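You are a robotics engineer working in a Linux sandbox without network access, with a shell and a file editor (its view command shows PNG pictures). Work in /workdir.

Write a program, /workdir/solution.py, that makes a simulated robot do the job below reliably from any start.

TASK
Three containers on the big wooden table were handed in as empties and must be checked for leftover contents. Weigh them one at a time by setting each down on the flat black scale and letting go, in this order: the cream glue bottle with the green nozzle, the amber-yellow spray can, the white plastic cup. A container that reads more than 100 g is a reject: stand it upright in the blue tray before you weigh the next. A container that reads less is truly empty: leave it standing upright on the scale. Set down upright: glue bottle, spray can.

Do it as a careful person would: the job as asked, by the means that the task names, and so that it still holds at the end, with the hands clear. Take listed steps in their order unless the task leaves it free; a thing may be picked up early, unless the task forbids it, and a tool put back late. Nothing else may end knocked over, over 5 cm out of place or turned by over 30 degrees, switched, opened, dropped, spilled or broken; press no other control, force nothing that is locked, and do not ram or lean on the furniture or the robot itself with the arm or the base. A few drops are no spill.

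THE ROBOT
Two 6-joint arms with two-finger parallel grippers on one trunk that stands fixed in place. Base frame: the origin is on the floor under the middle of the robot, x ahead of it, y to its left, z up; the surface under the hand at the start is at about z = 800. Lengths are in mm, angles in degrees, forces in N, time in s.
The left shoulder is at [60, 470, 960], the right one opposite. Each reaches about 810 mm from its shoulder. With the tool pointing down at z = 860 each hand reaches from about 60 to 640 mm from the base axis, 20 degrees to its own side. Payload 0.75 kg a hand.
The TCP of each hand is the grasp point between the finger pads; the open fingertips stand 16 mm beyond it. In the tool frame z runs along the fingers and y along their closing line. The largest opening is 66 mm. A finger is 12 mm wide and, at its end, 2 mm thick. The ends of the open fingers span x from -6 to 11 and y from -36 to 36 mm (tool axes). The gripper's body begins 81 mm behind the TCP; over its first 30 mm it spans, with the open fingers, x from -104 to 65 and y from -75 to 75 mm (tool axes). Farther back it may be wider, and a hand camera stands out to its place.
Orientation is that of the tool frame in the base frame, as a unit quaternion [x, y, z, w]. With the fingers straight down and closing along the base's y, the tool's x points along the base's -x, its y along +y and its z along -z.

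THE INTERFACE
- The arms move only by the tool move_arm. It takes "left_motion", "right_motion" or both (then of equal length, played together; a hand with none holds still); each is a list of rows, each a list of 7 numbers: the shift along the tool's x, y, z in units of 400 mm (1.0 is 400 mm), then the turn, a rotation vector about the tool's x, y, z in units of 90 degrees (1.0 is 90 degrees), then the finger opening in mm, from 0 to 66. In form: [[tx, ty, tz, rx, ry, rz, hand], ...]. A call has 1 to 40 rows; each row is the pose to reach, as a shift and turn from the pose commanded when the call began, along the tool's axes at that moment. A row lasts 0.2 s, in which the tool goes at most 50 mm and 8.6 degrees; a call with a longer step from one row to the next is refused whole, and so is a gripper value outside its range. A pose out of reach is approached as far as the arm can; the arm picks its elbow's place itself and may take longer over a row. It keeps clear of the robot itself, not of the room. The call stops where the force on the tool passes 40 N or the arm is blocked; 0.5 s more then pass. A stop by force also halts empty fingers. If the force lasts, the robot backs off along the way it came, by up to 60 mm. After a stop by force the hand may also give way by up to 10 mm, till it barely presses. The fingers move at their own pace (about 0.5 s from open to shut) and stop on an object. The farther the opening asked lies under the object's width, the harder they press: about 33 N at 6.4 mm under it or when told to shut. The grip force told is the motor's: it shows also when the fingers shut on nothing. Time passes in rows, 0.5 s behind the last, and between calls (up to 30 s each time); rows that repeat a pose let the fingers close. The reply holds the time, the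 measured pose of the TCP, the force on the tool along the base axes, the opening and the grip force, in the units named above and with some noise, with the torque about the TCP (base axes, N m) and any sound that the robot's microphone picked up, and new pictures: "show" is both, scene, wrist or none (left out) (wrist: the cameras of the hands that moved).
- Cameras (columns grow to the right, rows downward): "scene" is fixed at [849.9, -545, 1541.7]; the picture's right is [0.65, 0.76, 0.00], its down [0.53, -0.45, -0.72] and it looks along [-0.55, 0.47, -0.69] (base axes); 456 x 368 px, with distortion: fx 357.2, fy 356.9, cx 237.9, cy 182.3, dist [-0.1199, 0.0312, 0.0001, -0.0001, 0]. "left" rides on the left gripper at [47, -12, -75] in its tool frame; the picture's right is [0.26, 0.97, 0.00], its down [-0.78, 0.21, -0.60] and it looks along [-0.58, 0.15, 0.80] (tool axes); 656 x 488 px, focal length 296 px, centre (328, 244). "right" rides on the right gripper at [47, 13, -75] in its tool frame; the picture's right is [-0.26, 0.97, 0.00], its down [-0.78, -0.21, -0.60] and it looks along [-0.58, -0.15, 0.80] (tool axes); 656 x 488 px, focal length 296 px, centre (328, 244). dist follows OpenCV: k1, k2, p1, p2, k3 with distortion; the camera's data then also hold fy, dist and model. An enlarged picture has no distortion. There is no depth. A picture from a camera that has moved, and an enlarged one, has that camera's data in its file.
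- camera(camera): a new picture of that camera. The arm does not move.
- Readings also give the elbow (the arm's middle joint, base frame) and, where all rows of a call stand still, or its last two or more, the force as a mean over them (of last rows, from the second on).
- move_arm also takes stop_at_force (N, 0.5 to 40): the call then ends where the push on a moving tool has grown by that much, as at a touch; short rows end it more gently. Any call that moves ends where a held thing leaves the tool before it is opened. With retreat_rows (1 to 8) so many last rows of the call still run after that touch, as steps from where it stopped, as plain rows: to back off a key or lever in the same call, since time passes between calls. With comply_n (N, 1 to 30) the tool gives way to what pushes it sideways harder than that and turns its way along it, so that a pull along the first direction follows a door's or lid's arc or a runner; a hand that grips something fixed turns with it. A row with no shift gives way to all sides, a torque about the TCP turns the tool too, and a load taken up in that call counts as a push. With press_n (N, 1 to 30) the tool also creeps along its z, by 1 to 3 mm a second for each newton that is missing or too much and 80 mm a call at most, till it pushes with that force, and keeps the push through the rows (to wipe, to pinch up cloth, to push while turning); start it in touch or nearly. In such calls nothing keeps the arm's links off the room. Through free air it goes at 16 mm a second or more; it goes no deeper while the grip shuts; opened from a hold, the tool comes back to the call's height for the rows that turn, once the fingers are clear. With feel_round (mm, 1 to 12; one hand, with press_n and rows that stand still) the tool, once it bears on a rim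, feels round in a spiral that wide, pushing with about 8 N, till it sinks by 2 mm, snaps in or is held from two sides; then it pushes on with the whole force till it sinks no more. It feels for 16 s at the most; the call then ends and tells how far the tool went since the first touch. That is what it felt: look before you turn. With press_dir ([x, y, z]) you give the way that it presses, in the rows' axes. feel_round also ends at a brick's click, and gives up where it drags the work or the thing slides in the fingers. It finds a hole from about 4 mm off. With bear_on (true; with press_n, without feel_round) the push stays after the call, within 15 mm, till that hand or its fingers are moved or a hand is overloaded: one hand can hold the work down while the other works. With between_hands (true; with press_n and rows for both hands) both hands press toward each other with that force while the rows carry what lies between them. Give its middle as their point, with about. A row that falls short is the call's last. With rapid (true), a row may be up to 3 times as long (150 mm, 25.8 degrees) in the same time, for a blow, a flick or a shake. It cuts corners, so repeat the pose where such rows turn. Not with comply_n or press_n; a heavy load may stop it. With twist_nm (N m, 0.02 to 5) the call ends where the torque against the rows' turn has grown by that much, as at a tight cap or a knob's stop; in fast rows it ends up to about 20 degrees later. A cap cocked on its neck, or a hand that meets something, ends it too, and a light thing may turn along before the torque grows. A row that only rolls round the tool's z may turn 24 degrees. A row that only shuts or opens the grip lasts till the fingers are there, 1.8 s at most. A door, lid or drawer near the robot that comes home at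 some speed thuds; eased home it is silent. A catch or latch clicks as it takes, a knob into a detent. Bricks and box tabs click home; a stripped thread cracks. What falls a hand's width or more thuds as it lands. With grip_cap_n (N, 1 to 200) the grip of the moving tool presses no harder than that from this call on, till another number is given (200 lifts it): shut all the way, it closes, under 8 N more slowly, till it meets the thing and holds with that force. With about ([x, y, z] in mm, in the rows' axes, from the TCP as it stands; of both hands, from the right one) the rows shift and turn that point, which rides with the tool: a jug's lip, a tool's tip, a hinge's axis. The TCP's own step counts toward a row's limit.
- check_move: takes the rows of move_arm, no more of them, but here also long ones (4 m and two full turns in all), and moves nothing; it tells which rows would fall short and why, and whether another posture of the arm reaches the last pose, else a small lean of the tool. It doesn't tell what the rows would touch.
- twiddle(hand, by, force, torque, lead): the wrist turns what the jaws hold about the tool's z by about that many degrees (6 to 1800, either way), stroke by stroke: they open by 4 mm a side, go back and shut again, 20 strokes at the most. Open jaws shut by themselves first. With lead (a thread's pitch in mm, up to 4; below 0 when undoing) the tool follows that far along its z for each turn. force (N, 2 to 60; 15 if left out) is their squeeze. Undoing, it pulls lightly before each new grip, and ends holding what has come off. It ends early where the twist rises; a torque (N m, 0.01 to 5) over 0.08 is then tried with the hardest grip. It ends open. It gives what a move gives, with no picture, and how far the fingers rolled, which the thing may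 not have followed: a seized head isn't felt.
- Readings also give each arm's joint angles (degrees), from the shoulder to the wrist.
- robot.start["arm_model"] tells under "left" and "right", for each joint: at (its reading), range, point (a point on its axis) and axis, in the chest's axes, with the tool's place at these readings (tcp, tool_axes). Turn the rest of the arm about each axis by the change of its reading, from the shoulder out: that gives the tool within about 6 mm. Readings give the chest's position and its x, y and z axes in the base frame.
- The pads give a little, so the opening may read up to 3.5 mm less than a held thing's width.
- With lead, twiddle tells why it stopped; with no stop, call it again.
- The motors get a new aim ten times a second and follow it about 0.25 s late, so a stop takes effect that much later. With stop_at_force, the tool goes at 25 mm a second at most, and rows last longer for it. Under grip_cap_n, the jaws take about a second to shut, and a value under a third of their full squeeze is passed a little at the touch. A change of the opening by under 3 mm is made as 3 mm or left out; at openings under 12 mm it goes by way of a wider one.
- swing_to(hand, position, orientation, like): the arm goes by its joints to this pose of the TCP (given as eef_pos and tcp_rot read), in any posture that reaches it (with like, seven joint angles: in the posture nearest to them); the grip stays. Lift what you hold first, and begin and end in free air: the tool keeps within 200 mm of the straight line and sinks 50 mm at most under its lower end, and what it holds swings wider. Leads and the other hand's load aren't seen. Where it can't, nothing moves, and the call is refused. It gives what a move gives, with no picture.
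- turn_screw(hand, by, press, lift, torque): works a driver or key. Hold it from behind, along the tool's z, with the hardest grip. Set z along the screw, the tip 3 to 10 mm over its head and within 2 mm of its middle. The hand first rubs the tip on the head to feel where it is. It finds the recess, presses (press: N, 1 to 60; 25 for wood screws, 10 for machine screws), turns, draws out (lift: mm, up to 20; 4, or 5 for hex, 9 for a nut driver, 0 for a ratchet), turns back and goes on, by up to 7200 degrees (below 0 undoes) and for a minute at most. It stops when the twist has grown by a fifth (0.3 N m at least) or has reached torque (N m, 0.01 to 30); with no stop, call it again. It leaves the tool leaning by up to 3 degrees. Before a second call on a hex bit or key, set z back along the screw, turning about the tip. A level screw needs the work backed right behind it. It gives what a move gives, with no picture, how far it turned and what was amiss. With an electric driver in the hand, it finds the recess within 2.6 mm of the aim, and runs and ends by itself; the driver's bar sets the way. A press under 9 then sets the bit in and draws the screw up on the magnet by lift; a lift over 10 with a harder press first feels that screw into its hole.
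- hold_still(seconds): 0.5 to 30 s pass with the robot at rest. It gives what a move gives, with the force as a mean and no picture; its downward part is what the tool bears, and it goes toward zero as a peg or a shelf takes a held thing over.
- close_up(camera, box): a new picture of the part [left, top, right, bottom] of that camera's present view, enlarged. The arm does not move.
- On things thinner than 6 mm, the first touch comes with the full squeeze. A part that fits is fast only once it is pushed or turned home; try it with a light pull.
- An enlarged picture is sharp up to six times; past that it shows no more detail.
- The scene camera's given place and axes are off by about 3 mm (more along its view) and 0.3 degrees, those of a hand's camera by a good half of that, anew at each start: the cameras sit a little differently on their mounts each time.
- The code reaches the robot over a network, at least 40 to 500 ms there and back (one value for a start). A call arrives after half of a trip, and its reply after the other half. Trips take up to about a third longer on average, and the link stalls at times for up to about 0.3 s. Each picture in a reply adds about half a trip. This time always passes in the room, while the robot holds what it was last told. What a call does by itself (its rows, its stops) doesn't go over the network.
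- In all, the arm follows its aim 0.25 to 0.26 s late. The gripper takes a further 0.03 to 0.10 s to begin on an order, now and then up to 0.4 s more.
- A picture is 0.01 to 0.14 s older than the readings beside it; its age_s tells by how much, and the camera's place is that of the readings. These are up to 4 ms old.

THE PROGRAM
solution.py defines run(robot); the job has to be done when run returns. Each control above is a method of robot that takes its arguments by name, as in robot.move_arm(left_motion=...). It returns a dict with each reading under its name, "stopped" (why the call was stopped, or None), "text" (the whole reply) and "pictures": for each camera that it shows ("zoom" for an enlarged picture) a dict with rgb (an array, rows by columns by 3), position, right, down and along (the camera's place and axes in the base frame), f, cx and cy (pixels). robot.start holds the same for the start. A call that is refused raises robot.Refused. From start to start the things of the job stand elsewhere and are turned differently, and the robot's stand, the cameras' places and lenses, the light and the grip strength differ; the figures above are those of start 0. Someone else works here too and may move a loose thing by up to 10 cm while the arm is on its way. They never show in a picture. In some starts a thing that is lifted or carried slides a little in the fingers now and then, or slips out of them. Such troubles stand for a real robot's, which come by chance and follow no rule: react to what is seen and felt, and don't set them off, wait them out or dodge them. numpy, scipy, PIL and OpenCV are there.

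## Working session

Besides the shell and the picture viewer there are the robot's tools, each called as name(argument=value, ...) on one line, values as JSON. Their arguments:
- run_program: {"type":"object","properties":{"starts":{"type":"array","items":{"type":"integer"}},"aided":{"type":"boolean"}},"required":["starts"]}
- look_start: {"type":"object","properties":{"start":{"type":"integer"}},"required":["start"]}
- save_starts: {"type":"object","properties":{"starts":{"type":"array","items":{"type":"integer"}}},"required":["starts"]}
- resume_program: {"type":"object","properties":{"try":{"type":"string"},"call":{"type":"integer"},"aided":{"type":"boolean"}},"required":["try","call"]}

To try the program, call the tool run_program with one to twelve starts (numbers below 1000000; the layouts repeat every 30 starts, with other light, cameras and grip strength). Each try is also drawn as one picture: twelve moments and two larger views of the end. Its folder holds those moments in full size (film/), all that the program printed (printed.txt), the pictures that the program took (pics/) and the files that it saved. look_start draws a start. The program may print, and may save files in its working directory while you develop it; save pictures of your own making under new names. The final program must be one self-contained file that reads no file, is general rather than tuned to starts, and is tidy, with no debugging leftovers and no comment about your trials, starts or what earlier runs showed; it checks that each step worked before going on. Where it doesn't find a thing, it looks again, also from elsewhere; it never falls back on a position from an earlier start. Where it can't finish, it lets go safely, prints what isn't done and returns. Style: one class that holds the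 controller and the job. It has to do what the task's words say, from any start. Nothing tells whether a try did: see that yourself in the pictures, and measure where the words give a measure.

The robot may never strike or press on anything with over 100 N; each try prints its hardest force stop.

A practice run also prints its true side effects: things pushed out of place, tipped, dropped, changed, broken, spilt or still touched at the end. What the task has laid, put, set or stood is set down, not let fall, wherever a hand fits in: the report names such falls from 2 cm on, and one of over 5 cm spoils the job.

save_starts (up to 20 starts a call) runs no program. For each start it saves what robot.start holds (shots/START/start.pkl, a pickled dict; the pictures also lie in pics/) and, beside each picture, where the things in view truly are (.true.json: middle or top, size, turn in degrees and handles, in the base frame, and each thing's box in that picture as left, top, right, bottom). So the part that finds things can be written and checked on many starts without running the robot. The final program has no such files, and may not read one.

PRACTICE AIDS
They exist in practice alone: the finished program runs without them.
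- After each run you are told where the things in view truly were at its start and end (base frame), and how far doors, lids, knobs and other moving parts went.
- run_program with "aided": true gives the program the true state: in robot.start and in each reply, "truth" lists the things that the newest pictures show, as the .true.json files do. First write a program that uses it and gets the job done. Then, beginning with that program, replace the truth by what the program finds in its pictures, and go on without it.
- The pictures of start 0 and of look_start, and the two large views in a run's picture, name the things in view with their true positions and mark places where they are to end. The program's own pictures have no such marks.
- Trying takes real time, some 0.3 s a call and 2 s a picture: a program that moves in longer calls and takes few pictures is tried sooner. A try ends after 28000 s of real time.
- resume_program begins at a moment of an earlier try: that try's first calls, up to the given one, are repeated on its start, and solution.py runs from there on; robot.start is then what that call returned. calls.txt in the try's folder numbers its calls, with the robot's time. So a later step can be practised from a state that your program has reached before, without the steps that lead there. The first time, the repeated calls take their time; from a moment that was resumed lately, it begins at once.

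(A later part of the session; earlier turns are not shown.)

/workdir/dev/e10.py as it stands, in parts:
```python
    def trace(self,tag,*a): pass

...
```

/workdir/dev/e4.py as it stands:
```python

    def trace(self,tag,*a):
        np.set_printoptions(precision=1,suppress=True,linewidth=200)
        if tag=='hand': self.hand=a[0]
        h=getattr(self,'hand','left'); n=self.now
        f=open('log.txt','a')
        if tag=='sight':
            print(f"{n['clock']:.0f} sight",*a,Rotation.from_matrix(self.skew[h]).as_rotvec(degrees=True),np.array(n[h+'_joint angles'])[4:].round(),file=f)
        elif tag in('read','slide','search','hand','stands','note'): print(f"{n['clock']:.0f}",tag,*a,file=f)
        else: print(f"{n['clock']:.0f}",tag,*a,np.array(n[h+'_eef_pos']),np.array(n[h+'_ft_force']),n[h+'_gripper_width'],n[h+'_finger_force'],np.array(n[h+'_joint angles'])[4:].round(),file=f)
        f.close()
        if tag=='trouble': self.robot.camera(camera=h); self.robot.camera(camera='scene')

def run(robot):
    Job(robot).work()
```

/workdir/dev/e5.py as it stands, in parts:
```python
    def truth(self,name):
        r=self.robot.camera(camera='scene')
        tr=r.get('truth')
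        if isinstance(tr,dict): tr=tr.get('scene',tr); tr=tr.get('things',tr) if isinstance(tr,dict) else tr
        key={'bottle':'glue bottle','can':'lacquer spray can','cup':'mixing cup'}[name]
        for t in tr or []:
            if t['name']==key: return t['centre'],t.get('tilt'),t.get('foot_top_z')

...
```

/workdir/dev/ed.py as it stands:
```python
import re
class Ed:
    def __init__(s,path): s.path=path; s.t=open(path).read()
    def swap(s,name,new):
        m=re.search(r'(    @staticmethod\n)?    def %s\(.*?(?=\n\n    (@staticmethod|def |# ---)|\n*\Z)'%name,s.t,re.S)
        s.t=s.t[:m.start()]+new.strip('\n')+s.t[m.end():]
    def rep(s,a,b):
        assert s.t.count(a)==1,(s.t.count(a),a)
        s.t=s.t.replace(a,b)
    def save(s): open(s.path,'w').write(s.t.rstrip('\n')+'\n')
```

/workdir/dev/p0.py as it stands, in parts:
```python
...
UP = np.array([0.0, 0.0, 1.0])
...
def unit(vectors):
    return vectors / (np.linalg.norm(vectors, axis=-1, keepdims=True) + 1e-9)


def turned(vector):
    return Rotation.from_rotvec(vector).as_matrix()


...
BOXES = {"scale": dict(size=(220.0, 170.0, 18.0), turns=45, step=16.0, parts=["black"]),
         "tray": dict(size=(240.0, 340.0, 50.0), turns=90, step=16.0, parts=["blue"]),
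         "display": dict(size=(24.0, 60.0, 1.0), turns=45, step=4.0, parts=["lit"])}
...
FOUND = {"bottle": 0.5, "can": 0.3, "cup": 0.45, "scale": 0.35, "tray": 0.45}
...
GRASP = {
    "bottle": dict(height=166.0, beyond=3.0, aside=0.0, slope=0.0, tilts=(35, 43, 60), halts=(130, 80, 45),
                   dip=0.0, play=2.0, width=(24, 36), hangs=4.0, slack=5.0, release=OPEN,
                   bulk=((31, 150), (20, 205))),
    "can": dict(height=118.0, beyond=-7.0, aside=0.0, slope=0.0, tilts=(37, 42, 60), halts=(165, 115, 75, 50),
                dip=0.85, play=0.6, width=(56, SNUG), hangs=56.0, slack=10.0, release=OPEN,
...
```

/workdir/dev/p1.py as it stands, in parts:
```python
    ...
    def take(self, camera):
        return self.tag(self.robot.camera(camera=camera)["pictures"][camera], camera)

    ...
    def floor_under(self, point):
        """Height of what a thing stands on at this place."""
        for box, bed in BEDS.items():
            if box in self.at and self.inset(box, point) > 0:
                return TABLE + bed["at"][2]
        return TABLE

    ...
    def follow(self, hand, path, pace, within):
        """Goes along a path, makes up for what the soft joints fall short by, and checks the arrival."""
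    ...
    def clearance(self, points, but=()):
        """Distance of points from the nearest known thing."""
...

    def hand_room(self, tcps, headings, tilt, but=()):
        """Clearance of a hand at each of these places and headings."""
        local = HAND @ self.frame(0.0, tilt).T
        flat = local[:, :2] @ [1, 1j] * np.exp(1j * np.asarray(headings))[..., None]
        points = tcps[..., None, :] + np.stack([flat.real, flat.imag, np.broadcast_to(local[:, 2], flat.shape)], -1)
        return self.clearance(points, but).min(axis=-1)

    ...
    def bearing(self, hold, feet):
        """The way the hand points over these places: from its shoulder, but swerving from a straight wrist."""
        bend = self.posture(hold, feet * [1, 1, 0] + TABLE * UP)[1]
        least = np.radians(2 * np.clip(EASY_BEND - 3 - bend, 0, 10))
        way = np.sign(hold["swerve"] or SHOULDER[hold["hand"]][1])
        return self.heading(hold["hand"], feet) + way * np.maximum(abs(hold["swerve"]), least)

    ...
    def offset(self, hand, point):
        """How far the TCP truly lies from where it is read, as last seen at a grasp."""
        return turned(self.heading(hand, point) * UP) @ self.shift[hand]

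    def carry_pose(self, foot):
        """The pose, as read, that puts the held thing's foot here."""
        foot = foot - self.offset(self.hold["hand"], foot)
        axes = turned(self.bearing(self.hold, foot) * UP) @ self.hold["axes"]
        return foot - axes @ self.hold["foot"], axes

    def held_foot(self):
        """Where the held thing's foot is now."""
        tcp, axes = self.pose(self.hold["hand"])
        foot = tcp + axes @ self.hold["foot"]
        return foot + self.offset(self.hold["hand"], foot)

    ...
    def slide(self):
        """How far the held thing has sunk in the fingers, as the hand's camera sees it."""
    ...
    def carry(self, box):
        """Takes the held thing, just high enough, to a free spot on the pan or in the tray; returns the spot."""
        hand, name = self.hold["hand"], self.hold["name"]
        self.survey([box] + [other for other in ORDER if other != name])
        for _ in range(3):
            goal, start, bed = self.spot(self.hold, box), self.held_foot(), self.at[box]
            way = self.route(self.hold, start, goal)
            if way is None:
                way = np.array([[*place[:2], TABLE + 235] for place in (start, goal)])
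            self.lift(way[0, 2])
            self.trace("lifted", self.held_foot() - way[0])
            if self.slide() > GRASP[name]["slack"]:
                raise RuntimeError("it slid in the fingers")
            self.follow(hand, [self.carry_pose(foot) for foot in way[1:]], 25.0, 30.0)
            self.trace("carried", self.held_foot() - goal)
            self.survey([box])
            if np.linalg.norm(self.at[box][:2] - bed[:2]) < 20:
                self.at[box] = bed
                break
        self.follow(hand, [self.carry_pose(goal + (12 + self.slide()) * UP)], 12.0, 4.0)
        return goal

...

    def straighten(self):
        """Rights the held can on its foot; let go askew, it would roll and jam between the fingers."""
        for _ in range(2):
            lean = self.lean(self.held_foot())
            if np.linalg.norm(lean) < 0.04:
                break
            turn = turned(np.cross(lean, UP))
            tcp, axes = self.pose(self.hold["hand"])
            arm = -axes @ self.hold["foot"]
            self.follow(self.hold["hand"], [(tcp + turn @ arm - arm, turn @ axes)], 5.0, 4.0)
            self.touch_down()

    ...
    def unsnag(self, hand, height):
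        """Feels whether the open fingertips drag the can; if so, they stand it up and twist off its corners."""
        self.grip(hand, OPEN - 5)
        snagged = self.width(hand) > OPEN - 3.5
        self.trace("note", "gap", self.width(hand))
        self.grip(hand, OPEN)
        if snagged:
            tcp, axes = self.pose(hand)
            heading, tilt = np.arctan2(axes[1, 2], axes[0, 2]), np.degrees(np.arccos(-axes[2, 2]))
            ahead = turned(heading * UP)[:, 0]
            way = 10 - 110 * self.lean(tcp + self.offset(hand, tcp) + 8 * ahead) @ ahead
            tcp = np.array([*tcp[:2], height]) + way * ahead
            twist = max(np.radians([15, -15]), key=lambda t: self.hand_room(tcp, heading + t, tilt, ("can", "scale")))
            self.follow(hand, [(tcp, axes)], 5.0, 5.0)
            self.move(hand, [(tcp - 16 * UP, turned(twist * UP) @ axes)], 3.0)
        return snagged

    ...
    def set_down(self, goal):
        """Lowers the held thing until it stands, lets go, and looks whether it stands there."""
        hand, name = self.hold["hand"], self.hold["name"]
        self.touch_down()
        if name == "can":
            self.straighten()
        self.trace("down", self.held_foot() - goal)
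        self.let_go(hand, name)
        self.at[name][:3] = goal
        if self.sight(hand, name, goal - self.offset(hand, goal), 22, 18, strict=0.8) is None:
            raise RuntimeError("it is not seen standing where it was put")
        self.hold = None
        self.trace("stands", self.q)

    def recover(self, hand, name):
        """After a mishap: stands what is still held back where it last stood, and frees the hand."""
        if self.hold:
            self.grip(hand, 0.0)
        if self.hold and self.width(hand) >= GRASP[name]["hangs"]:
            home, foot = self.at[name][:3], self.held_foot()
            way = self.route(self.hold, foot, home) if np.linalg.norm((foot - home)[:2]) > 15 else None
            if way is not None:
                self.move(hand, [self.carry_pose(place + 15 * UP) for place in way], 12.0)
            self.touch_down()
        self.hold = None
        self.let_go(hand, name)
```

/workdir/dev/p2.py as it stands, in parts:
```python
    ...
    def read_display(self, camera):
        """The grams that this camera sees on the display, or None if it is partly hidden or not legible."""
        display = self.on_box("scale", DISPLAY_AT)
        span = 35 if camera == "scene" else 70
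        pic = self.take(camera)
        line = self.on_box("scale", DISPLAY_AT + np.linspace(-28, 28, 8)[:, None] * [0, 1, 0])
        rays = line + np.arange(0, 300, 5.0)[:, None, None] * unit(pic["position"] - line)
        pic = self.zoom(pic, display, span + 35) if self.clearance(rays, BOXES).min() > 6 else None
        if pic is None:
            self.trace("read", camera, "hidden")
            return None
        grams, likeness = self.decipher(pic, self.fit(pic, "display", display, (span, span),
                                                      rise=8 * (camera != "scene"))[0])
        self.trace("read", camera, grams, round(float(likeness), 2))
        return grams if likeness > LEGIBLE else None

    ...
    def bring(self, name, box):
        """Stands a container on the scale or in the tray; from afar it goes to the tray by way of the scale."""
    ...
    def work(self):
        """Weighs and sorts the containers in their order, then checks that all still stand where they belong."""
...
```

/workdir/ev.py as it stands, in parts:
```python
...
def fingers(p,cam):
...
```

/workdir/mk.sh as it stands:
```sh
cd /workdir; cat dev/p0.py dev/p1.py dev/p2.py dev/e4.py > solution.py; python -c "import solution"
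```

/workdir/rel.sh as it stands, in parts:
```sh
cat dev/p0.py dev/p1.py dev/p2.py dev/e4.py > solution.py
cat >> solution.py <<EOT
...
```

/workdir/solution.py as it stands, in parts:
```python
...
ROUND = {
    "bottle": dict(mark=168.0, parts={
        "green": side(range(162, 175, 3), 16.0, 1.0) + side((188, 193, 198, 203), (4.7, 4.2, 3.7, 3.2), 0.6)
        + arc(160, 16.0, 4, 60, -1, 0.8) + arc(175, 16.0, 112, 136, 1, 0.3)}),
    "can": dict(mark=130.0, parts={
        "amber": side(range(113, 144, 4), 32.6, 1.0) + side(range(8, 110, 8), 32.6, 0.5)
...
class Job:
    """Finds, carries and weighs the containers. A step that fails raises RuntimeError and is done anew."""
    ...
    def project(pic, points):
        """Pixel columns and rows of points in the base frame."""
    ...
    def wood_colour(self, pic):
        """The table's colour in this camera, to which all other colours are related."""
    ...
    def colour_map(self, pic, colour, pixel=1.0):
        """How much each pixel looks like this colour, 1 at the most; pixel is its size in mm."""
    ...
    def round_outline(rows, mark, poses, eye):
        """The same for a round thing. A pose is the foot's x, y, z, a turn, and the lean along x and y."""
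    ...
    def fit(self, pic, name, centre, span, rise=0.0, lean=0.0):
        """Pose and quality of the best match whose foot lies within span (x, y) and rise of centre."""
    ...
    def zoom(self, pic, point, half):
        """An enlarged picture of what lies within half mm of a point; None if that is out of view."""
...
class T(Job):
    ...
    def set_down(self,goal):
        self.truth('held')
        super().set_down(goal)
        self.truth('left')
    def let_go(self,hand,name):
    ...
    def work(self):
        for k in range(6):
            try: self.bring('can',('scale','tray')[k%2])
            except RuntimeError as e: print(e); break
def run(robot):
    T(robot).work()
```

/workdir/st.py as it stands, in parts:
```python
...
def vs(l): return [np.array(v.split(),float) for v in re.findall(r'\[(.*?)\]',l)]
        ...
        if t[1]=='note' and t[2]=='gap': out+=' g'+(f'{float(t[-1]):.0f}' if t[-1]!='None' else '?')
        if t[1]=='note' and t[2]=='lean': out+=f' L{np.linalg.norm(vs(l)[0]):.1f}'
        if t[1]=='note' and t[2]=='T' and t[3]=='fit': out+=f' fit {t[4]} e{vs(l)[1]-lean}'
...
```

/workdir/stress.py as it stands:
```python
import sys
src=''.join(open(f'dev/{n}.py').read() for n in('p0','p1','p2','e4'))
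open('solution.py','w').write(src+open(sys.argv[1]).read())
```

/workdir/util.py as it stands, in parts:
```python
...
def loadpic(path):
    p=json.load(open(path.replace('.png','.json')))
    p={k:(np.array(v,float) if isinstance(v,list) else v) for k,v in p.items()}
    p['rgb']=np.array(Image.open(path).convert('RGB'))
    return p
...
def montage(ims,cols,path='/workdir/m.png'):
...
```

run_program(starts=[143,113,100,117,120,128], aided=true)

```text
start 143: the program ran to its end; ended at 673 s after 513 calls; force stops 1, the hardest at 40 N; side effects: none; picture: runs/048_start143/film.png
truly, at the start (base frame, mm): glue bottle middle [339.0, 173.0, 902.0], turned -154.0 degrees; parts scale pan top [468.0, 25.0, 818.0], turned -90.0 degrees; picking tray top [362.0, -298.0, 804.0], turned 85.0 degrees; lacquer spray can middle [507.0, 308.0, 888.0], turned 91.0 degrees; mixing cup middle [298.0, -40.0, 840.0], turned -90.0 degrees; parts scale tare button middle [364.0, -30.0, 819.0], slid to -0.0 (shut 0.0, open 2.0); picking tray middle [362.0, -298.0, 825.0], turned 85.0 degrees; parts scale middle [450.0, 25.0, 809.0], turned -90.0 degrees; lacquer spray can nozzle middle [507.0, 308.0, 985.0], slid to -0.0 (shut 0.0, open 5.0); poplar keystone middle [600.0, -200.0, 815.0], turned -85.0 degrees
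truly, at the end (base frame, mm): glue bottle middle [339.0, 173.0, 902.0], turned -154.0 degrees; parts scale pan top [468.0, 25.0, 818.0], turned -90.0 degrees; picking tray top [362.0, -298.0, 804.0], turned 85.0 degrees; lacquer spray can middle [408.0, -387.0, 892.0], turned -36.0 degrees; mixing cup middle [298.0, -40.0, 840.0], turned -90.0 degrees; lacquer spray can nozzle middle [408.0, -387.0, 989.0], slid to -0.0 (shut 0.0, open 5.0); picking tray middle [362.0, -298.0, 825.0], turned 85.0 degrees; parts scale tare button middle [364.0, -30.0, 819.0], slid to -0.0 (shut 0.0, open 2.0)
truly, parts that move: parts scale tare button slides from 0 (shut) to 2 (open) mm: -0 at the start, -0 to -0 on the way, -0 at the end; lacquer spray can nozzle slides from 0 (shut) to 5 (open) mm: -0 at the start, -0 to -0 on the way, -0 at the end; orbital sander pad turns from 0 (shut) to 360 (open) degrees: 0 at the start, 0 to 0 on the way, 0 at the end; cordless driver switch slides from 0 (shut) to 12 (open) mm: 0 at the start, 0 to 0 on the way, 0 at the end; cordless driver direction switch slides from 0 (shut) to 12 (open) mm: 0 at the start, 0 to 0 on the way, 0 at the end; doweled stile left dowel slides from 0 (shut) to 14 (open) mm: 0 at the start, 0 to 0 on the way, 0 at the end
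can: stopped in row 4 (left hand): the force on the tool passed its limit at 40 N (the readings are from after the stop); the commanded pose is now the measured one
can: it is not seen where it was
can: it is not seen where it was

start 113: the program ran to its end; ended at 818 s after 529 calls; force stops 0; side effects: none; picture: runs/048_start113/film.png
truly, at the start (base frame, mm): glue bottle middle [339.0, 173.0, 902.0], turned -154.0 degrees; parts scale pan top [468.0, 25.0, 818.0], turned -90.0 degrees; picking tray top [362.0, -298.0, 804.0], turned 85.0 degrees; lacquer spray can middle [507.0, 308.0, 888.0], turned 91.0 degrees; mixing cup middle [298.0, -40.0, 840.0], turned -90.0 degrees; parts scale tare button middle [364.0, -30.0, 819.0], slid to -0.0 (shut 0.0, open 2.0); picking tray middle [362.0, -298.0, 825.0], turned 85.0 degrees; parts scale middle [450.0, 25.0, 809.0], turned -90.0 degrees; lacquer spray can nozzle middle [507.0, 308.0, 985.0], slid to -0.0 (shut 0.0, open 5.0); poplar keystone middle [600.0, -200.0, 815.0], turned -85.0 degrees; rough poplar panel middle [620.0, -410.0, 809.0], turned -88.0 degrees
truly, at the end (base frame, mm): glue bottle middle [339.0, 173.0, 902.0], turned -154.0 degrees; parts scale pan top [468.0, 25.0, 818.0], turned -90.0 degrees; picking tray top [361.0, -298.0, 804.0], turned 85.0 degrees; lacquer spray can middle [412.0, -395.0, 892.0], turned 25.0 degrees; mixing cup middle [298.0, -40.0, 840.0], turned -90.0 degrees; lacquer spray can nozzle middle [412.0, -395.0, 989.0], slid to -0.0 (shut 0.0, open 5.0); picking tray middle [361.0, -298.0, 825.0], turned 85.0 degrees; parts scale tare button middle [364.0, -30.0, 819.0], slid to -0.0 (shut 0.0, open 2.0)
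truly, parts that move: parts scale tare button slides from 0 (shut) to 2 (open) mm: -0 at the start, -0 to -0 on the way, -0 at the end; lacquer spray can nozzle slides from 0 (shut) to 5 (open) mm: -0 at the start, -0 to -0 on the way, -0 at the end; cordless driver direction switch slides from 0 (shut) to 12 (open) mm: 0 at the start, 0 to 0 on the way, 0 at the end; cordless driver switch slides from 0 (shut) to 12 (open) mm: 0 at the start, 0 to 0 on the way, 0 at the end; doweled stile left dowel slides from 0 (shut) to 14 (open) mm: 0 at the start, 0 to 0 on the way, 0 at the end
can: it is not seen where it was
can: it is not seen where it was

start 100: the program ran to its end; ended at 524 s after 350 calls; force stops 0; side effects: none; picture: runs/048_start100/film.png
truly, at the start (base frame, mm): glue bottle middle [431.0, 209.0, 902.0], turned 56.0 degrees; parts scale pan top [518.0, 25.0, 818.0], turned -90.0 degrees; picking tray top [409.0, -380.0, 804.0], turned -101.0 degrees; lacquer spray can middle [538.0, 255.0, 888.0], turned 108.0 degrees; mixing cup middle [348.0, -40.0, 840.0], turned -90.0 degrees; lacquer spray can nozzle middle [538.0, 255.0, 985.0], slid to -0.0 (shut 0.0, open 5.0); parts scale tare button middle [414.0, -30.0, 819.0], slid to -0.0 (shut 0.0, open 2.0); parts scale middle [500.0, 25.0, 809.0], turned -90.0 degrees; picking tray middle [409.0, -380.0, 825.0], turned -101.0 degrees; poplar keystone middle [650.0, -200.0, 815.0], turned -85.0 degrees
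truly, at the end (base frame, mm): glue bottle middle [431.0, 209.0, 902.0], turned 56.0 degrees; parts scale pan top [518.0, 25.0, 818.0], turned -90.0 degrees; picking tray top [409.0, -380.0, 804.0], turned -101.0 degrees; lacquer spray can middle [430.0, -459.0, 892.0], turned -49.0 degrees; mixing cup middle [348.0, -40.0, 840.0], turned -90.0 degrees; lacquer spray can nozzle middle [430.0, -459.0, 989.0], slid to -0.0 (shut 0.0, open 5.0); picking tray middle [409.0, -380.0, 825.0], turned -101.0 degrees
truly, parts that move: lacquer spray can nozzle slides from 0 (shut) to 5 (open) mm: -0 at the start, -0 to -0 on the way, -0 at the end; parts scale tare button slides from 0 (shut) to 2 (open) mm: -0 at the start, -0 to -0 on the way, -0 at the end; cordless driver switch slides from 0 (shut) to 12 (open) mm: 0 at the start, 0 to 0 on the way, 0 at the end; cordless driver direction switch slides from 0 (shut) to 12 (open) mm: 0 at the start, 0 to 0 on the way, 0 at the end; doweled stile left dowel slides from 0 (shut) to 14 (open) mm: 0 at the start, 0 to 0 on the way, 0 at the end; cordless driver bit turns from 0 (shut) to 360 (open) degrees: 0 at the start, 0 to 0 on the way, 0 at the end

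start 117: the program ran to its end; ended at 453 s after 390 calls; force stops 0; side effects: none; picture: runs/048_start117/film.png
truly, at the start (base frame, mm): glue bottle middle [477.0, 202.0, 902.0], turned 61.0 degrees; parts scale pan top [518.0, 25.0, 818.0], turned -90.0 degrees; picking tray top [452.0, -325.0, 804.0], turned -93.0 degrees; lacquer spray can middle [534.0, 326.0, 888.0], turned 44.0 degrees; mixing cup middle [348.0, -40.0, 840.0], turned -90.0 degrees; picking tray middle [452.0, -325.0, 825.0], turned -93.0 degrees; parts scale middle [500.0, 25.0, 809.0], turned -90.0 degrees; poplar keystone middle [650.0, -200.0, 815.0], turned -85.0 degrees
truly, at the end (base frame, mm): glue bottle middle [477.0, 202.0, 902.0], turned 61.0 degrees; parts scale pan top [518.0, 25.0, 818.0], turned -90.0 degrees; picking tray top [452.0, -325.0, 804.0], turned -93.0 degrees; lacquer spray can middle [485.0, -416.0, 892.0], turned 18.0 degrees; mixing cup middle [348.0, -40.0, 840.0], turned -90.0 degrees; lacquer spray can nozzle middle [485.0, -416.0, 989.0], slid to -0.0 (shut 0.0, open 5.0); picking tray middle [452.0, -325.0, 825.0], turned -93.0 degrees
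truly, parts that move: lacquer spray can nozzle slides from 0 (shut) to 5 (open) mm: -0 at the start, -0 to -0 on the way, -0 at the end; parts scale tare button slides from 0 (shut) to 2 (open) mm: -0 at the start, -0 to -0 on the way, -0 at the end; cordless driver switch slides from 0 (shut) to 12 (open) mm: 0 at the start, 0 to 0 on the way, 0 at the end; doweled stile left dowel slides from 0 (shut) to 14 (open) mm: 0 at the start, 0 to 0 on the way, 0 at the end; cordless driver direction switch slides from 0 (shut) to 12 (open) mm: 0 at the start, 0 to 0 on the way, 0 at the end

start 120: the program ran to its end; ended at 461 s after 379 calls; force stops 0; side effects: none; picture: runs/048_start120/film.png
truly, at the start (base frame, mm): glue bottle middle [359.0, 302.0, 902.0], turned 25.0 degrees; parts scale pan top [468.0, 25.0, 818.0], turned -90.0 degrees; picking tray top [365.0, -271.0, 804.0], turned 88.0 degrees; lacquer spray can middle [410.0, 196.0, 888.0], turned -102.0 degrees; mixing cup middle [298.0, -40.0, 840.0], turned -90.0 degrees; lacquer spray can nozzle middle [410.0, 196.0, 985.0], slid to -0.0 (shut 0.0, open 5.0); parts scale tare button middle [364.0, -30.0, 819.0], slid to -0.0 (shut 0.0, open 2.0); picking tray middle [365.0, -271.0, 825.0], turned 88.0 degrees; parts scale middle [450.0, 25.0, 809.0], turned -90.0 degrees; poplar keystone middle [600.0, -200.0, 815.0], turned -85.0 degrees
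truly, at the end (base frame, mm): glue bottle middle [359.0, 302.0, 902.0], turned 25.0 degrees; parts scale pan top [468.0, 25.0, 818.0], turned -90.0 degrees; picking tray top [369.0, -273.0, 804.0], turned 88.0 degrees; lacquer spray can middle [424.0, -353.0, 892.0], turned 117.0 degrees; mixing cup middle [298.0, -40.0, 840.0], turned -90.0 degrees; lacquer spray can nozzle middle [424.0, -353.0, 989.0], slid to -0.0 (shut 0.0, open 5.0); picking tray middle [369.0, -273.0, 825.0], turned 88.0 degrees; parts scale tare button middle [364.0, -30.0, 819.0], slid to -0.0 (shut 0.0, open 2.0)
truly, parts that move: lacquer spray can nozzle slides from 0 (shut) to 5 (open) mm: -0 at the start, -0 to -0 on the way, -0 at the end; parts scale tare button slides from 0 (shut) to 2 (open) mm: -0 at the start, -0 to -0 on the way, -0 at the end; cordless driver switch slides from 0 (shut) to 12 (open) mm: 0 at the start, 0 to 0 on the way, 0 at the end; doweled stile left dowel slides from 0 (shut) to 14 (open) mm: 0 at the start, 0 to 0 on the way, 0 at the end
can: it slid in the fingers
can: it slid in the fingers

start 128: the program ran to its end; ended at 491 s after 403 calls; force stops 0; side effects: none; picture: runs/048_start128/film.png
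truly, at the start (base frame, mm): glue bottle middle [362.0, 210.0, 902.0], turned 27.0 degrees; parts scale pan top [468.0, -25.0, 818.0], turned -90.0 degrees; picking tray top [385.0, -408.0, 804.0], turned -82.0 degrees; lacquer spray can middle [501.0, 203.0, 888.0], turned 102.0 degrees; mixing cup middle [298.0, -90.0, 840.0], turned -90.0 degrees; lacquer spray can nozzle middle [501.0, 203.0, 985.0], slid to -0.0 (shut 0.0, open 5.0); parts scale tare button middle [364.0, -80.0, 819.0], slid to -0.0 (shut 0.0, open 2.0); parts scale middle [450.0, -25.0, 809.0], turned -90.0 degrees; picking tray middle [385.0, -408.0, 825.0], turned -82.0 degrees; poplar keystone middle [600.0, -250.0, 815.0], turned -85.0 degrees
truly, at the end (base frame, mm): glue bottle middle [362.0, 210.0, 902.0], turned 27.0 degrees; parts scale pan top [468.0, -25.0, 818.0], turned -90.0 degrees; picking tray top [385.0, -408.0, 804.0], turned -82.0 degrees; lacquer spray can middle [354.0, -496.0, 892.0], turned -18.0 degrees; mixing cup middle [298.0, -90.0, 840.0], turned -90.0 degrees; lacquer spray can nozzle middle [354.0, -496.0, 989.0], slid to -0.0 (shut 0.0, open 5.0); picking tray middle [385.0, -408.0, 825.0], turned -82.0 degrees; parts scale tare button middle [364.0, -80.0, 819.0], slid to -0.0 (shut 0.0, open 2.0)
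truly, parts that move: lacquer spray can nozzle slides from 0 (shut) to 5 (open) mm: -0 at the start, -0 to -0 on the way, -0 at the end; parts scale tare button slides from 0 (shut) to 2 (open) mm: -0 at the start, -0 to -0 on the way, -0 at the end; cordless driver switch slides from 0 (shut) to 12 (open) mm: 0 at the start, 0 to 0 on the way, 0 at the end; cordless driver direction switch slides from 0 (shut) to 12 (open) mm: 0 at the start, 0 to 0 on the way, 0 at the end
can: it slid in the fingers
```

```bash
cd /workdir; python st.py 048
```

```text
048_start100
 l s w 63.4 s1 s6 | held[0.1 0.6] L0.9 j5 45 down[ 0.5 -0.7] open[-0.1 -0.6]y1 g61 left[4. 2.]y2
 r t w 64.6 s2 s1 | held[-3.3 -1.2] L3.1 L0.4 j5 -75 down[0. 0.] open[0. 0.]y1 g61 left[5. 4.]y1
 r s w 62.8 s2 s3 | held[-0.  -0.8] L0.8 j5 0 down[ 0.4 -0.4] open[0. 0.]y-1 g61 left[2. 1.]y-1
 r t w 65.5 g61 64.8 g61 65.1 g61 63.4 s3 s-5 | held[-1.2 -1.8] L1.8 j5 -86 down[-0.7 -1.5] open[ 0.2 -0.5]y2 g61 left[2. 2.]y3
 r s w 64.2 s2 s3 | held[0.4 0.4] L0.4 j5 1 down[0. 0.] open[0. 0.]y0 g61 left[ 4. -0.]y0
 r t w 63.6 s3 s-16 | held[ 0.2 -0.6] L0.9 j5 -82 down[-0.3 -0.8] open[0. 0.]y1 g61 left[2. 3.]y1
048_start113
 l s w 65.2 g61 64.0 s-0 s0 | held[ 3.5 -2.3] L3.8 L0.4 j5 10 down[0. 0.] open[0. 0.]y0 g61 left[-3.  8.]y-2
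 r t w 65.2 g61 65.2 g61 63.2 s5 s1 | held[-1.8  1.1] L4.4 L3.5 j5 -106 down[-5.3 -0.7] open[0. 0.]y14 g61 left[8. 7.]y14
    322 trouble it is not seen where it was [ 375.6 -356.3  986.
    412 trouble it is not seen where it was [ 366.6 -342.6  983.
 r s w 65.2 g61 63.6 s4 s4 | held[ 1.8 -2.3] L2.6 L0.4 j5 -5 down[0. 0.] open[0. 0.]y0 g61 left[7. 2.]y0
 r t w 63.6 s2 s-0 | held[-3.8  2.7] L4.4 L0.4 j5 -69 down[-0.6 -0.6] open[0. 0.]y1 g61 left[ 8. -5.]y2
 r s w 65.2 g61 63.6 s5 s5 | held[ 3.1 -2. ] L2.2 j5 -0 down[ 1.5 -1.9] open[0. 0.]y-2 g61 left[ 7. -1.]y-2
 r t w 64.0 s5 s0 | held[-4.8  2.9] L3.6 L0.9 j5 -70 down[-2.4  0.1] open[0. 0.]y0 g61 left[11. -5.]y0
048_start117
 l s w 64.4 s1 s0 | held[-2.5  0.7] L0.6 j5 0 down[-0.4  0.4] open[0. 0.]y0 g61 left[1. 0.]y0
 r t w 64.4 s2 s1 | held[-0.5  2.9] L3.6 L0.3 j5 -84 down[-0.1  0.6] open[0. 0.]y0 g61 left[ 4. -6.]y0
 r s w 65.2 g61 64.4 s1 s2 | held[-0.4 -0.4] L0.8 j5 0 down[0. 0.] open[0. 0.]y0 g61 left[ 6. -1.]y0
 r t w 64.8 g61 63.7 s2 s1 | held[-0.9  1.6] L1.6 j5 -82 down[0.4 1.3] open[0. 0.]y0 g61 left[ 2. -2.]y-1
 r s w 65.2 g61 65.2 g61 64.1 s3 s2 | held[-1.3 -1.2] L1.8 j5 0 down[-1.4 -1.1] open[0. 0.]y2 g61 left[4. 0.]y2
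 r t w 63.4 s1 s-3 | held[0.7 2.5] L2.3 j5 -80 down[-0.4  2.3] open[-0.1  0.6]y0 g61 left[ 2. -2.]y-1
048_start120
 l s w 63.5 s0 s1 | held[-0.7  0.4] L1.1 j5 -37 down[0. 0.] open[0. 0.]y0 g61 left[ 1. -1.]y0
 r t w 63.5 s-4 s-11 | held[-4.7 -0.8] L5.2 L0.6 j5 -60 down[-0.   0.6] open[0. 0.]y0 g61 left[8. 4.]y-1
 r s w 63.5 s2 s-1 | held[ 3.3 -1.1] L3.1 L0.6 j5 -5 down[-0.8  0.9] open[0. 0.]y0 g61 left[-1.  3.]y0
 r t w 64.4 s4 s0 | held[-4.7 -0.2] L3.9 L0.7 j5 -66 down[0. 0.] open[0. 0.]y4 g61 left[7. 5.]y4
    266 trouble it slid in the fingers [ 406.4 -367.9 1001.4] [ 
    316 trouble it slid in the fingers [ 418.3 -369.3 1000.6] [ 
 r s w 64.4 s3 s2 | held[-0.4 -0.4] L1.4 j5 -0 down[-0.1 -0.8] open[0.4 0.4]y0 g61 left[ 3. -0.]y0
 r t w 64.4 s1 s-1 | held[-4.7 -0.8] L4.5 L0.7 j5 -67 down[0. 0.] open[0. 0.]y0 g61 left[7. 4.]y0
048_start128
 l s w 63.6 s3 s1 | held[-0.  -0.6] L0.3 j5 44 down[0. 0.] open[0. 0.]y0 g61 left[1. 2.]y0
 r t w 64.3 s1 s-3 | held[0.6 0.1] L0.1 j5 -4 down[0. 0.] open[0. 0.]y0 g61 left[3. 1.]y0
 r s w 64.6 s1 s0 | held[0. 0.] L0.1 j5 0 down[0. 0.] open[0. 0.]y0 g61 left[ 1. -0.]y0
 r t w 63.6 s1 s-0 | held[ 2.3 -1. ] L1.5 j5 -68 down[ 1.  -0.9] open[0. 0.]y0 g61 left[1. 3.]y1
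    299 trouble it slid in the fingers [ 360.8 -498.8 1001.1] [ 
 r s w 65.3 g61 63.2 s-1 s-1 | held[0.  0.8] L0.4 j5 1 down[0.4 0.4] open[0. 0.]y-1 g61 left[ 3. -0.]y-1
 r t w 65.3 g61 63.9 s1 s0 | held[ 0.3 -2.4] L1.7 j5 -68 down[ 0.1 -1.9] open[ 0.2 -0.6]y1 g61 left[-1. -0.]y2
048_start143
    94 trouble stopped in row 4 (left hand): the force on the to
    135 trouble it is not seen where it was [ 419.9  344.5 1055.
 r s w 64.1 s2 s4 | held[-1.3 -0.3] L0.3 j5 -0 down[0. 0.] open[0. 0.]y0 g61 left[ 1. -0.]y0
 r t w 65.0 g61 65.0 g61 63.6 s4 s2 | held[-2.4  1.1] L3.7 L0.3 j5 -63 down[0. 0.] open[0. 0.]y0 g61 left[ 7. -3.]y0
 r s w 64.1 s1 s1 | held[0.1 0.8] L0.3 j5 0 down[0. 0.] open[-0.5 -0.4]y0 g61 left[ 7. -1.]y0
 r t w 63.6 s2 s1 | held[-3.7  3.4] L5.6 L0.2 j5 -42 down[0. 0.] open[0. 0.]y1 g61 left[ 7. -1.]y1
    496 trouble it is not seen where it was [ 307.7 -386.6 1072.
 r s w 64.4 s-0 s2 | held[-0.4  0.5] L0.1 j5 0 down[0. 0.] open[0. 0.]y0 g61 left[ 2. -1.]y0
 r t w 65.0 g61 63.8 s3 s1 | held[-3.6  1.7] L3.3 L0.2 j5 -59 down[0. 0.] open[0. 0.]y0 g61 left[ 5. -2.]y1
```

```bash
cd /workdir && awk '$1>=15 && $1<=100' runs/048_start143/log.txt | grep -v search | cut -c1-175; echo; awk '$1>=215 && $1<=275' runs/048_start113/log.txt | grep -v "search\|sight" | cut -c1-160
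```

```text
15 sight left can [-28.9  -0.4  15.2] 0.0 [505.8 297.2 796.5] 0.7 [ 4.5 -1.9 -1.4] [ 2. 10. -9.]
18 in 40 0 [ 0.2 -0.2  1.2] [499.4 300.7 913.3] [-12.5   6.6  -1.1] 66.1 0.1 [-1. 13. -6.]
21 grip [499.5 298.7 913.5] [-12.9   4.4   0. ] 64.7 32.7 [-1. 13. -6.]
28 note gap 61.0
35 sight left can [-11.1 -14.1 188.7] 0.5 [519.5 296.8 802.9] 0.65 [ 4.7 -1.3 -2.7] [-26.  45.  38.]
38 sight left can [ -3.9  -8.  113.9] 1.3 [515.3 296.2 798.3] 0.68 [ 4.9 -0.2 -2.4] [-27.  36.  34.]
39 sight left can [ 0.  -5.3 74. ] 0.3 [515.4 297.5 800. ] 0.68 [ 4.6 -0.5 -2.8] [-31.  30.  36.]
42 sight left can [-28.6  -0.1  15.5] -0.3 [516.9 296.7 802. ] 0.66 [ 4.7 -1.2 -2.8] [-46.  19.  53.]
46 in 40 15 [ 0.1 -1.9  1.9] [510.  300.1 918.1] [-12.7   6.1   1.8] 66.1 0.0 [-39.  21.  45.]
48 grip [511.4 299.3 918.6] [-10.1   7.    0.3] 64.7 32.6 [-38.  21.  44.]
56 note gap 61.0
63 sight left can [-16.3 -17.8 190.7] -1.6 [527.9 296.2 804.1] 0.66 [ 4.5 -0.2 -3.2] [-34.  51.  53.]
65 sight left can [ -1.4  -5.8 111.3] 1.2 [522.9 298.1 800.6] 0.67 [ 4.1  1.  -3.6] [-35.  42.  49.]
67 sight left can [ 1.9 -4.1 75.8] 1.9 [522.3 296.7 801.1] 0.68 [ 4.5  0.9 -3.3] [-38.  36.  51.]
70 sight left can [-28.2  -0.9  14.9] -1.3 [523.2 295.9 803.3] 0.68 [ 4.8  0.4 -3.1] [-51.  27.  66.]
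71 sight left can [-28.8  -0.9  14.6] -1.4 [522.9 296.  803.3] 0.68 [ 4.8  0.4 -3.1] [-51.  27.  66.]
73 sight left can [-29.6  -0.   14.5] -0.5 [523.  296.1 803.2] 0.67 [ 4.8  0.5 -3.1] [-51.  27.  66.]
76 in 40 23 [ 0.5 -0.   3.3] [515.5 296.7 917.9] [-7.7  3.9 -0.3] 66.1 0.0 [-45.  28.  58.]
78 grip [515.9 297.  918. ] [-3.8  1.1  0.2] 63.8 32.3 [-44.  28.  57.]
85 lifted [ 5.5 -1.5  1.4] [ 522.1  295.4 1154.4] [ -3.3   3.7 -14.2] 63.8 33.8 [-21.  67.  25.]
85 slide can 0.65 [6.  1.1 0.6]
90 carried [  1.4   2.7 235.3] [ 463.3   11.4 1171.1] [-15.4  17.4 -17.2] 63.8 33.6 [-2. 78. -9.]
90 slide can 0.64 [ 0.5  0.4 -0.1]
94 trouble stopped in row 4 (left hand): the force on the tool passed its limit at 40 N (the readings are from after the stop); the commanded pose is now the measured one [ 46

218 lifted [ 1.5 -0.2  2.4] [457.9  30.7 971.4] [  3.    4.7 -11.3] 63.2 25.1 [-31.  44.  45.]
218 slide can 0.63 [6.7 3.9 5. ]
228 carried [ 4.4  9.7 79.2] [ 384.2 -360.6 1004. ] [14.5  9.1 -3.4] 63.2 25.3 [-40.  33.  60.]
228 slide can 0.63 [ 4.6 -1.1  1. ]
234 note T held [ 413. -378.  908.] lean [-1.8  1.2] B [-1.8  1.1] 2 21.0 moved [0. 0. 0.]
246 note lean 0.63 [4.3 0.8] [22.   7.6  0. ]
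255 note lean 0.63 [ 3.5 -0.2] [15.9  9.2 -0. ]
264 down [  8.5  -0.5 -11.8] [ 372.5 -364.3  910.4] [ 1.1  1.  10.6] 63.2 24.7 [-106.   30.  132.]
264 note T down [ 412. -372.  894.] lean [-5.3 -0.6] B [-5.3 -0.7] 5 24.0 moved [ -1.1   6.  -14. ]
267 note T open [ 421. -371.  892.] lean [0. 0.] B [0. 0.] 0 35.0 moved [  7.8   7.2 -16. ]
275 note gap 60.8
```

```bash
cd /workdir && awk '$1>=94 && $1<=137' runs/048_start143/log.txt | cut -c1-250 | head -9; ls runs/048_start113/pics | grep zoom.png | tr '\n' ' '; cat > lean_t.py <<'E'
from util import *
import solution as S,glob
np.set_printoptions(precision=1,suppress=True)
j=S.Job.__new__(S.Job); j.rng=np.random.default_rng(0)
j.wood={'scene':j.wood_colour(loadpic('runs/048_start113/pics/000_scene.png'))}
ims=[]
for f in sorted(glob.glob('runs/048_start113/pics/*zoom.png'))[2:4]:
    p=loadpic(f); p['camera']='scene'; im=p['rgb'].copy()
    pose,q=j.fit(p,'can',np.array((400,-375,804.)),(28,28),lean=0.07); print(pose[:3],np.degrees(pose[4:6]),round(q,2))
    images={c:j.colour_map(p,c,0.6) for c in S.ROUND['can']['parts']}
    for rows in S.ROUND['can']['parts'].values():
        pts=j.round_outline(rows,130,pose[None],p['position'])[0][0]
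        for u,v in zip(*j.project(p,pts)): cv2.circle(im,(int(u),int(v)),1,(255,0,255),-1)
    ims+=[im,(np.clip(images['amber'],-1,1)*127+128).astype(np.uint8)]
montage(ims,4)
E
sh mk.sh; python lean_t.py
```

```text
94 trouble stopped in row 4 (left hand): the force on the tool passed its limit at 40 N (the readings are from after the stop); the commanded pose is now the measured one [ 466.8    5.4 1114.2] [-21.   25.3 -19.7] 63.8 33.0 [-2. 70. -9.]
124 note gap 61.0
132 search scene scale 0.69 [443.1  23.7 800.   -0. ]
132 search scene tray 0.88 [ 359.2 -299.7  800.    -0.1]
132 search scene bottle 0.9 [331.8 170.9 800.    0. ]
132 search scene can 0.09 [602.9 158.6 800.    0. ]
132 search scene cup 0.66 [297.5 -44.4 800.    0. ]
132 hand left scale
135 trouble it is not seen where it was [ 419.9  344.5 1055.6] [-0.3 -0.9  7.4] 66.1 0.0 [ 2. 39. -9.]
069_zoom.png 076_zoom.png 191_zoom.png 196_zoom.png 365_zoom.png 370_zoom.png 418_zoom.png 423_zoom.png 496_zoom.png 546_zoom.png 551_zoom.png [ 410.5 -376.6  804. ] [4.3 0.8] 0.63
[ 408.3 -376.9  804. ] [ 3.1 -0.2] 0.63
```

View /workdir/m.png

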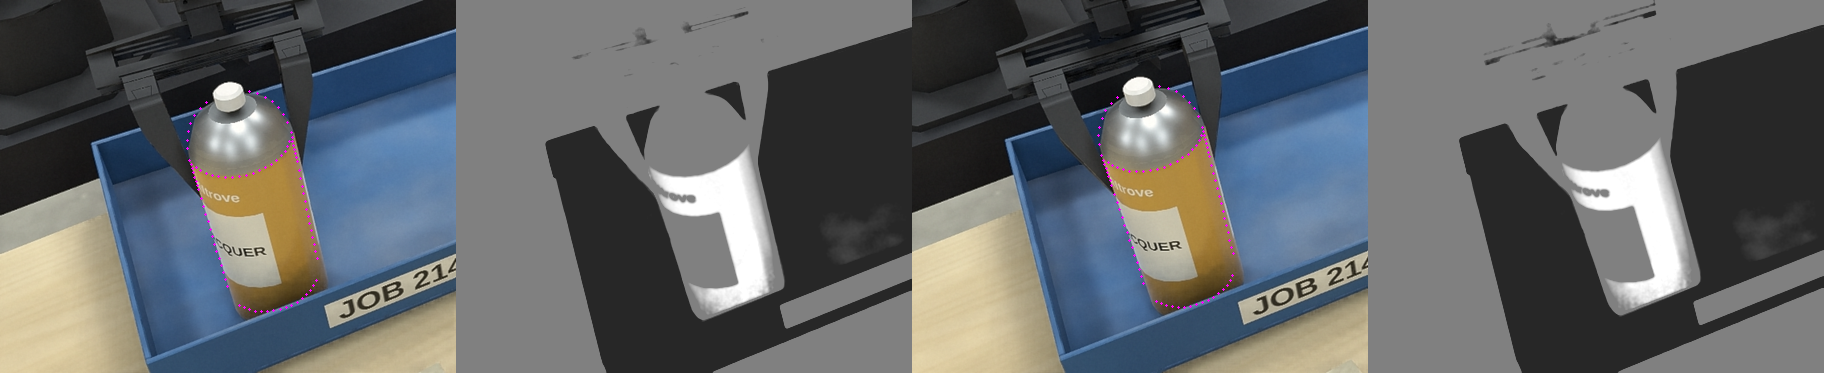

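```bash
cd /workdir && sed -n 278,285p dev/p1.py; grep "scene tray" runs/048_start120/log.txt | awk '{printf "%s:%s,%s,%s ", $1,$6,$7,$8}'; echo; grep -h "lifted" runs/0[23]*_start*/log.txt | python -c "
import sys,re
z=[float(re.findall(r'\[(.*?)\]',l)[1].split()[2]) for l in sys.stdin]; print(len(z),sum(v>1100 for v in z))"; for s in 123 129; do grep "scene tray" runs/037_start$s/log.txt | awk '{printf "%s:%s,%s,%s ", $1,$6,$7,$8}'; echo; done
```

```text
        name = hold["name"]
        headings = self.bearing(hold, feet)
        offset = self.grasp_point(hold, np.zeros(3), self.frame(0.0, hold["tilt"]))
        flat = offset[:2] @ [1, 1j] * np.exp(1j * headings)
        tcps = feet + np.column_stack([flat.real, flat.imag, np.full(len(feet), offset[2])])
        return np.minimum(self.hand_room(tcps, headings, hold["tilt"], (name, "scale")),
                          self.clearance(feet, (name, *BOXES)) - GRASP[name]["bulk"][0][0])

0:[,362.9,-261.8 54:[,363.,-262. 70:[,362.9,-262. 81:[,363.3,-261.9 118:[,365.2,-264.3 178:[,363.1,-261.9 196:[,363.2,-262. 207:[,363.2,-261.9 246:[,363.3,-261.9 294:[,362.7,-262. 341:[,363.1,-262. 394:[,372.7,-265. 410:[,371.7,-264.8 422:[,367.7,-264.8 
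149 0
0:[,374.1,-372.1 60:[,374.2,-372.1 74:[,374.,-372.1 88:[,373.8,-372.2 112:[,373.9,-372. 232:[,374.,-372.1 256:[,374.1,-371.9 268:[,373.8,-372. 295:[,374.,-372.2 351:[,374.,-372.3 
0:[,372.1,-354.3 46:[,368.9,-350.3 61:[,368.8,-352.1 74:[,368.6,-350.1 96:[,369.1,-351.4 192:[,370.4,-351.5 238:[,371.7,-353.6 302:[,369.5,-350. 313:[,370.8,-349.9 337:[,371.2,-350.3 351:[,370.7,-350.6 394:[,369.6,-350.1 
```

```bash
cd /workdir && awk '$1>=341 && $1<=394' runs/048_start120/log.txt | grep -v "search scene [bcs]" | cut -c1-150 | sed -n '1,3p;7,30p'
```

```text
341 search scene tray 0.74 [ 363.1 -262.   800.    -0. ]
341 hand right scale
345 sight right can [ 10.2 -10.3 169.2] 7.2 [ 443.3 -359.3  801.8] 0.51 [5.6 2.2 2.5] [-5. 44. 10.]
351 sight right can [-24.2  -5.5  16.2] -1.1 [ 441.9 -369.5  808.3] 0.67 [8.6 1.6 5. ] [-8.  8. 14.]
353 sight right can [-25.5  -4.1  16.4] 0.4 [ 443.  -369.7  808.8] 0.67 [8.7 1.5 5.1] [-6.  8. 12.]
355 in 42 0 [-0.7  0.5  1.3] [ 436.7 -370.4  925.5] [-9.3 -3.5  2.7] 66.0 0.1 [3. 9. 2.]
358 grip [ 438.2 -370.9  925.7] [-11.5  -4.    0.3] 64.4 33.2 [ 3. 10.  2.]
362 lifted [-1.3  1.   1.9] [ 437.4 -370.  1003.6] [  2.6   2.2 -12.2] 64.4 32.7 [ 2. 27.  3.]
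362 slide can 0.66 [ 9.7 -1.   2.7]
369 carried [ 4.1 -5.  38.6] [461.   -5.2 978.1] [-12.7 -15.2  -6.2] 64.4 32.3 [-4. 33.  7.]
369 slide can 0.65 [7.9 4.2 2.1]
372 note T held [468.  19. 920.] lean [ 0.  -0.6] B [-0.4 -0.4] 1 -180.0 moved [0. 0. 0.]
378 note lean 0.47 [ 1.1 -0.9] [ 9.7 -4.1 -0. ]
378 down [4.7 5.4 0.7] [464.    3.  940.3] [-0.6  1.   6.6] 64.4 33.5 [-0. 28.  5.]
378 note T down [470.  22. 906.] lean [ 0.6 -0.6] B [-0.1 -0.8] 1 -179.0 moved [  3.6   0.4 -14. ]
381 note T open [470.  21. 906.] lean [0.  0.6] B [0.4 0.4] 0 -180.0 moved [  2.8  -0.2 -14. ]
387 note gap 61.0
391 stands 0.55
391 note T left [470.  21. 906.] lean [0.  0.6] B [0.4 0.4] 0 -180.0 moved [  2.8  -0.2 -14. ]
394 search scene tray 0.73 [ 372.7 -265.   800.    -0. ]
394 hand right tray
```

```bash
cd /workdir && python - <<'E'
import sys; sys.path.insert(0,'dev')
from ed import Ed
e=Ed('dev/p1.py')
e.swap('lean','''
    def lean(self, foot):
        """The lean of the can whose foot is near here, as far as the scene camera shows it clearly."""
        pic = self.zoom(self.take("scene"), foot + 90 * UP, 125)
        if pic is None:
            return np.zeros(3)
        pose, quality = self.fit(pic, "can", foot, (28, 28), rise=12, lean=0.07)
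        lean, to_eye = np.array([*pose[4:6], 0.0]), pic["position"] - pose[:3]
        front = unit(to_eye * [1, 1, 0])
        edge = pose[:3] - ROUND["can"]["mark"] * lean + GRASP["can"]["bulk"][0][0] * front
        self.trace("note", "lean", round(quality, 2), np.degrees(pose[4:6]), pose[:3] - foot, self.seen_from(pic, edge[None], ("can", "scale")))
        if not self.seen_from(pic, edge[None], ("can", "scale")):
            lean -= (lean @ front) * front
        return lean * (quality > FOUND["can"] and np.linalg.norm(lean) < 0.35)
''')
e.swap('straighten','''
    def straighten(self, goal):
        """Sees to it that the held can comes down upright; askew, it would roll and jam between the fingers."""
        hand = self.hold["hand"]
        self.follow(hand, [self.carry_pose(goal)], 12.0, 4.0)
        axes = turned(np.cross(self.lean(self.held_foot()), UP)) @ self.pose(hand)[1]
        self.hold["axes"] = turned(-self.bearing(self.hold, goal - self.offset(hand, goal)) * UP) @ axes
''')
e.rep('''        self.follow(hand, [self.carry_pose(goal + (12 + self.slide()) * UP)], 12.0, 4.0)
''','''        hover = goal + (12 + self.slide()) * UP
        if name == "can":
            self.straighten(hover + 15 * UP)
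        self.follow(hand, [self.carry_pose(hover)], 12.0, 4.0)
''')
e.rep('''        if name == "can":
            self.straighten()
''','')
e.rep('''            way = 10 - 110 * self.lean(tcp + self.offset(hand, tcp) + 8 * ahead) @ ahead
            tcp = np.array([*tcp[:2], height]) + way * ahead
''','''            foot = tcp + self.offset(hand, tcp) + 8 * ahead
            lean = self.lean(np.array([*foot[:2], self.floor_under(foot)]))
            tcp = np.array([*tcp[:2], height]) + (10 + max(-110 * lean @ ahead, 0)) * ahead
''')
e.rep('''    def hand_room(self,''','''    def seen_from(self, pic, points, but):
        """Whether no known thing stands between these points and a picture's camera."""
        rays = points + np.arange(0, 300, 5.0)[:, None, None] * unit(pic["position"] - points)
        return self.clearance(rays, but).min() > 6

    def hand_room(self,''')
e.save()
e=Ed('dev/p2.py')
e.rep('''        rays = line + np.arange(0, 300, 5.0)[:, None, None] * unit(pic["position"] - line)
        pic = self.zoom(pic, display, span + 35) if self.clearance(rays, BOXES).min() > 6 else None
''','''        pic = self.zoom(pic, display, span + 35) if self.seen_from(pic, line, BOXES) else None
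''')
e.save()
t=open('s1.txt').read()
t=t.replace('''        for k in range(6):
            try: self.bring('can',('scale','tray')[k%2])
            except RuntimeError as e: print(e); break
''','''        super().work()
''').replace('''        self.truth('held')
        super().set_down(goal)
        self.truth('left')''','''        c=self.hold['name']=='can'
        if c: self.truth('held')
        super().set_down(goal)
        if c: self.truth('left')''').replace("        if self.hold:\n","        if self.hold and name=='can':\n")
open('s2.txt','w').write(t)
t=open('st.py').read()
t=t.replace("out+=f' L{np.linalg.norm(vs(l)[0]):.1f}'","out+=f' L{t[3]} {vs(l)[0]}{t[-1][0]}'")
open('st.py','w').write(t)
E
grep -n "def straighten" -B16 dev/p1.py | head -5; python stress.py s2.txt; python -c "import solution"
```

```text
513-        return goal
514-
515-    def lean(self, foot):
516-        """The lean of the can whose foot is near here, as far as the scene camera shows it clearly."""
517-        pic = self.zoom(self.take("scene"), foot + 90 * UP, 125)
```

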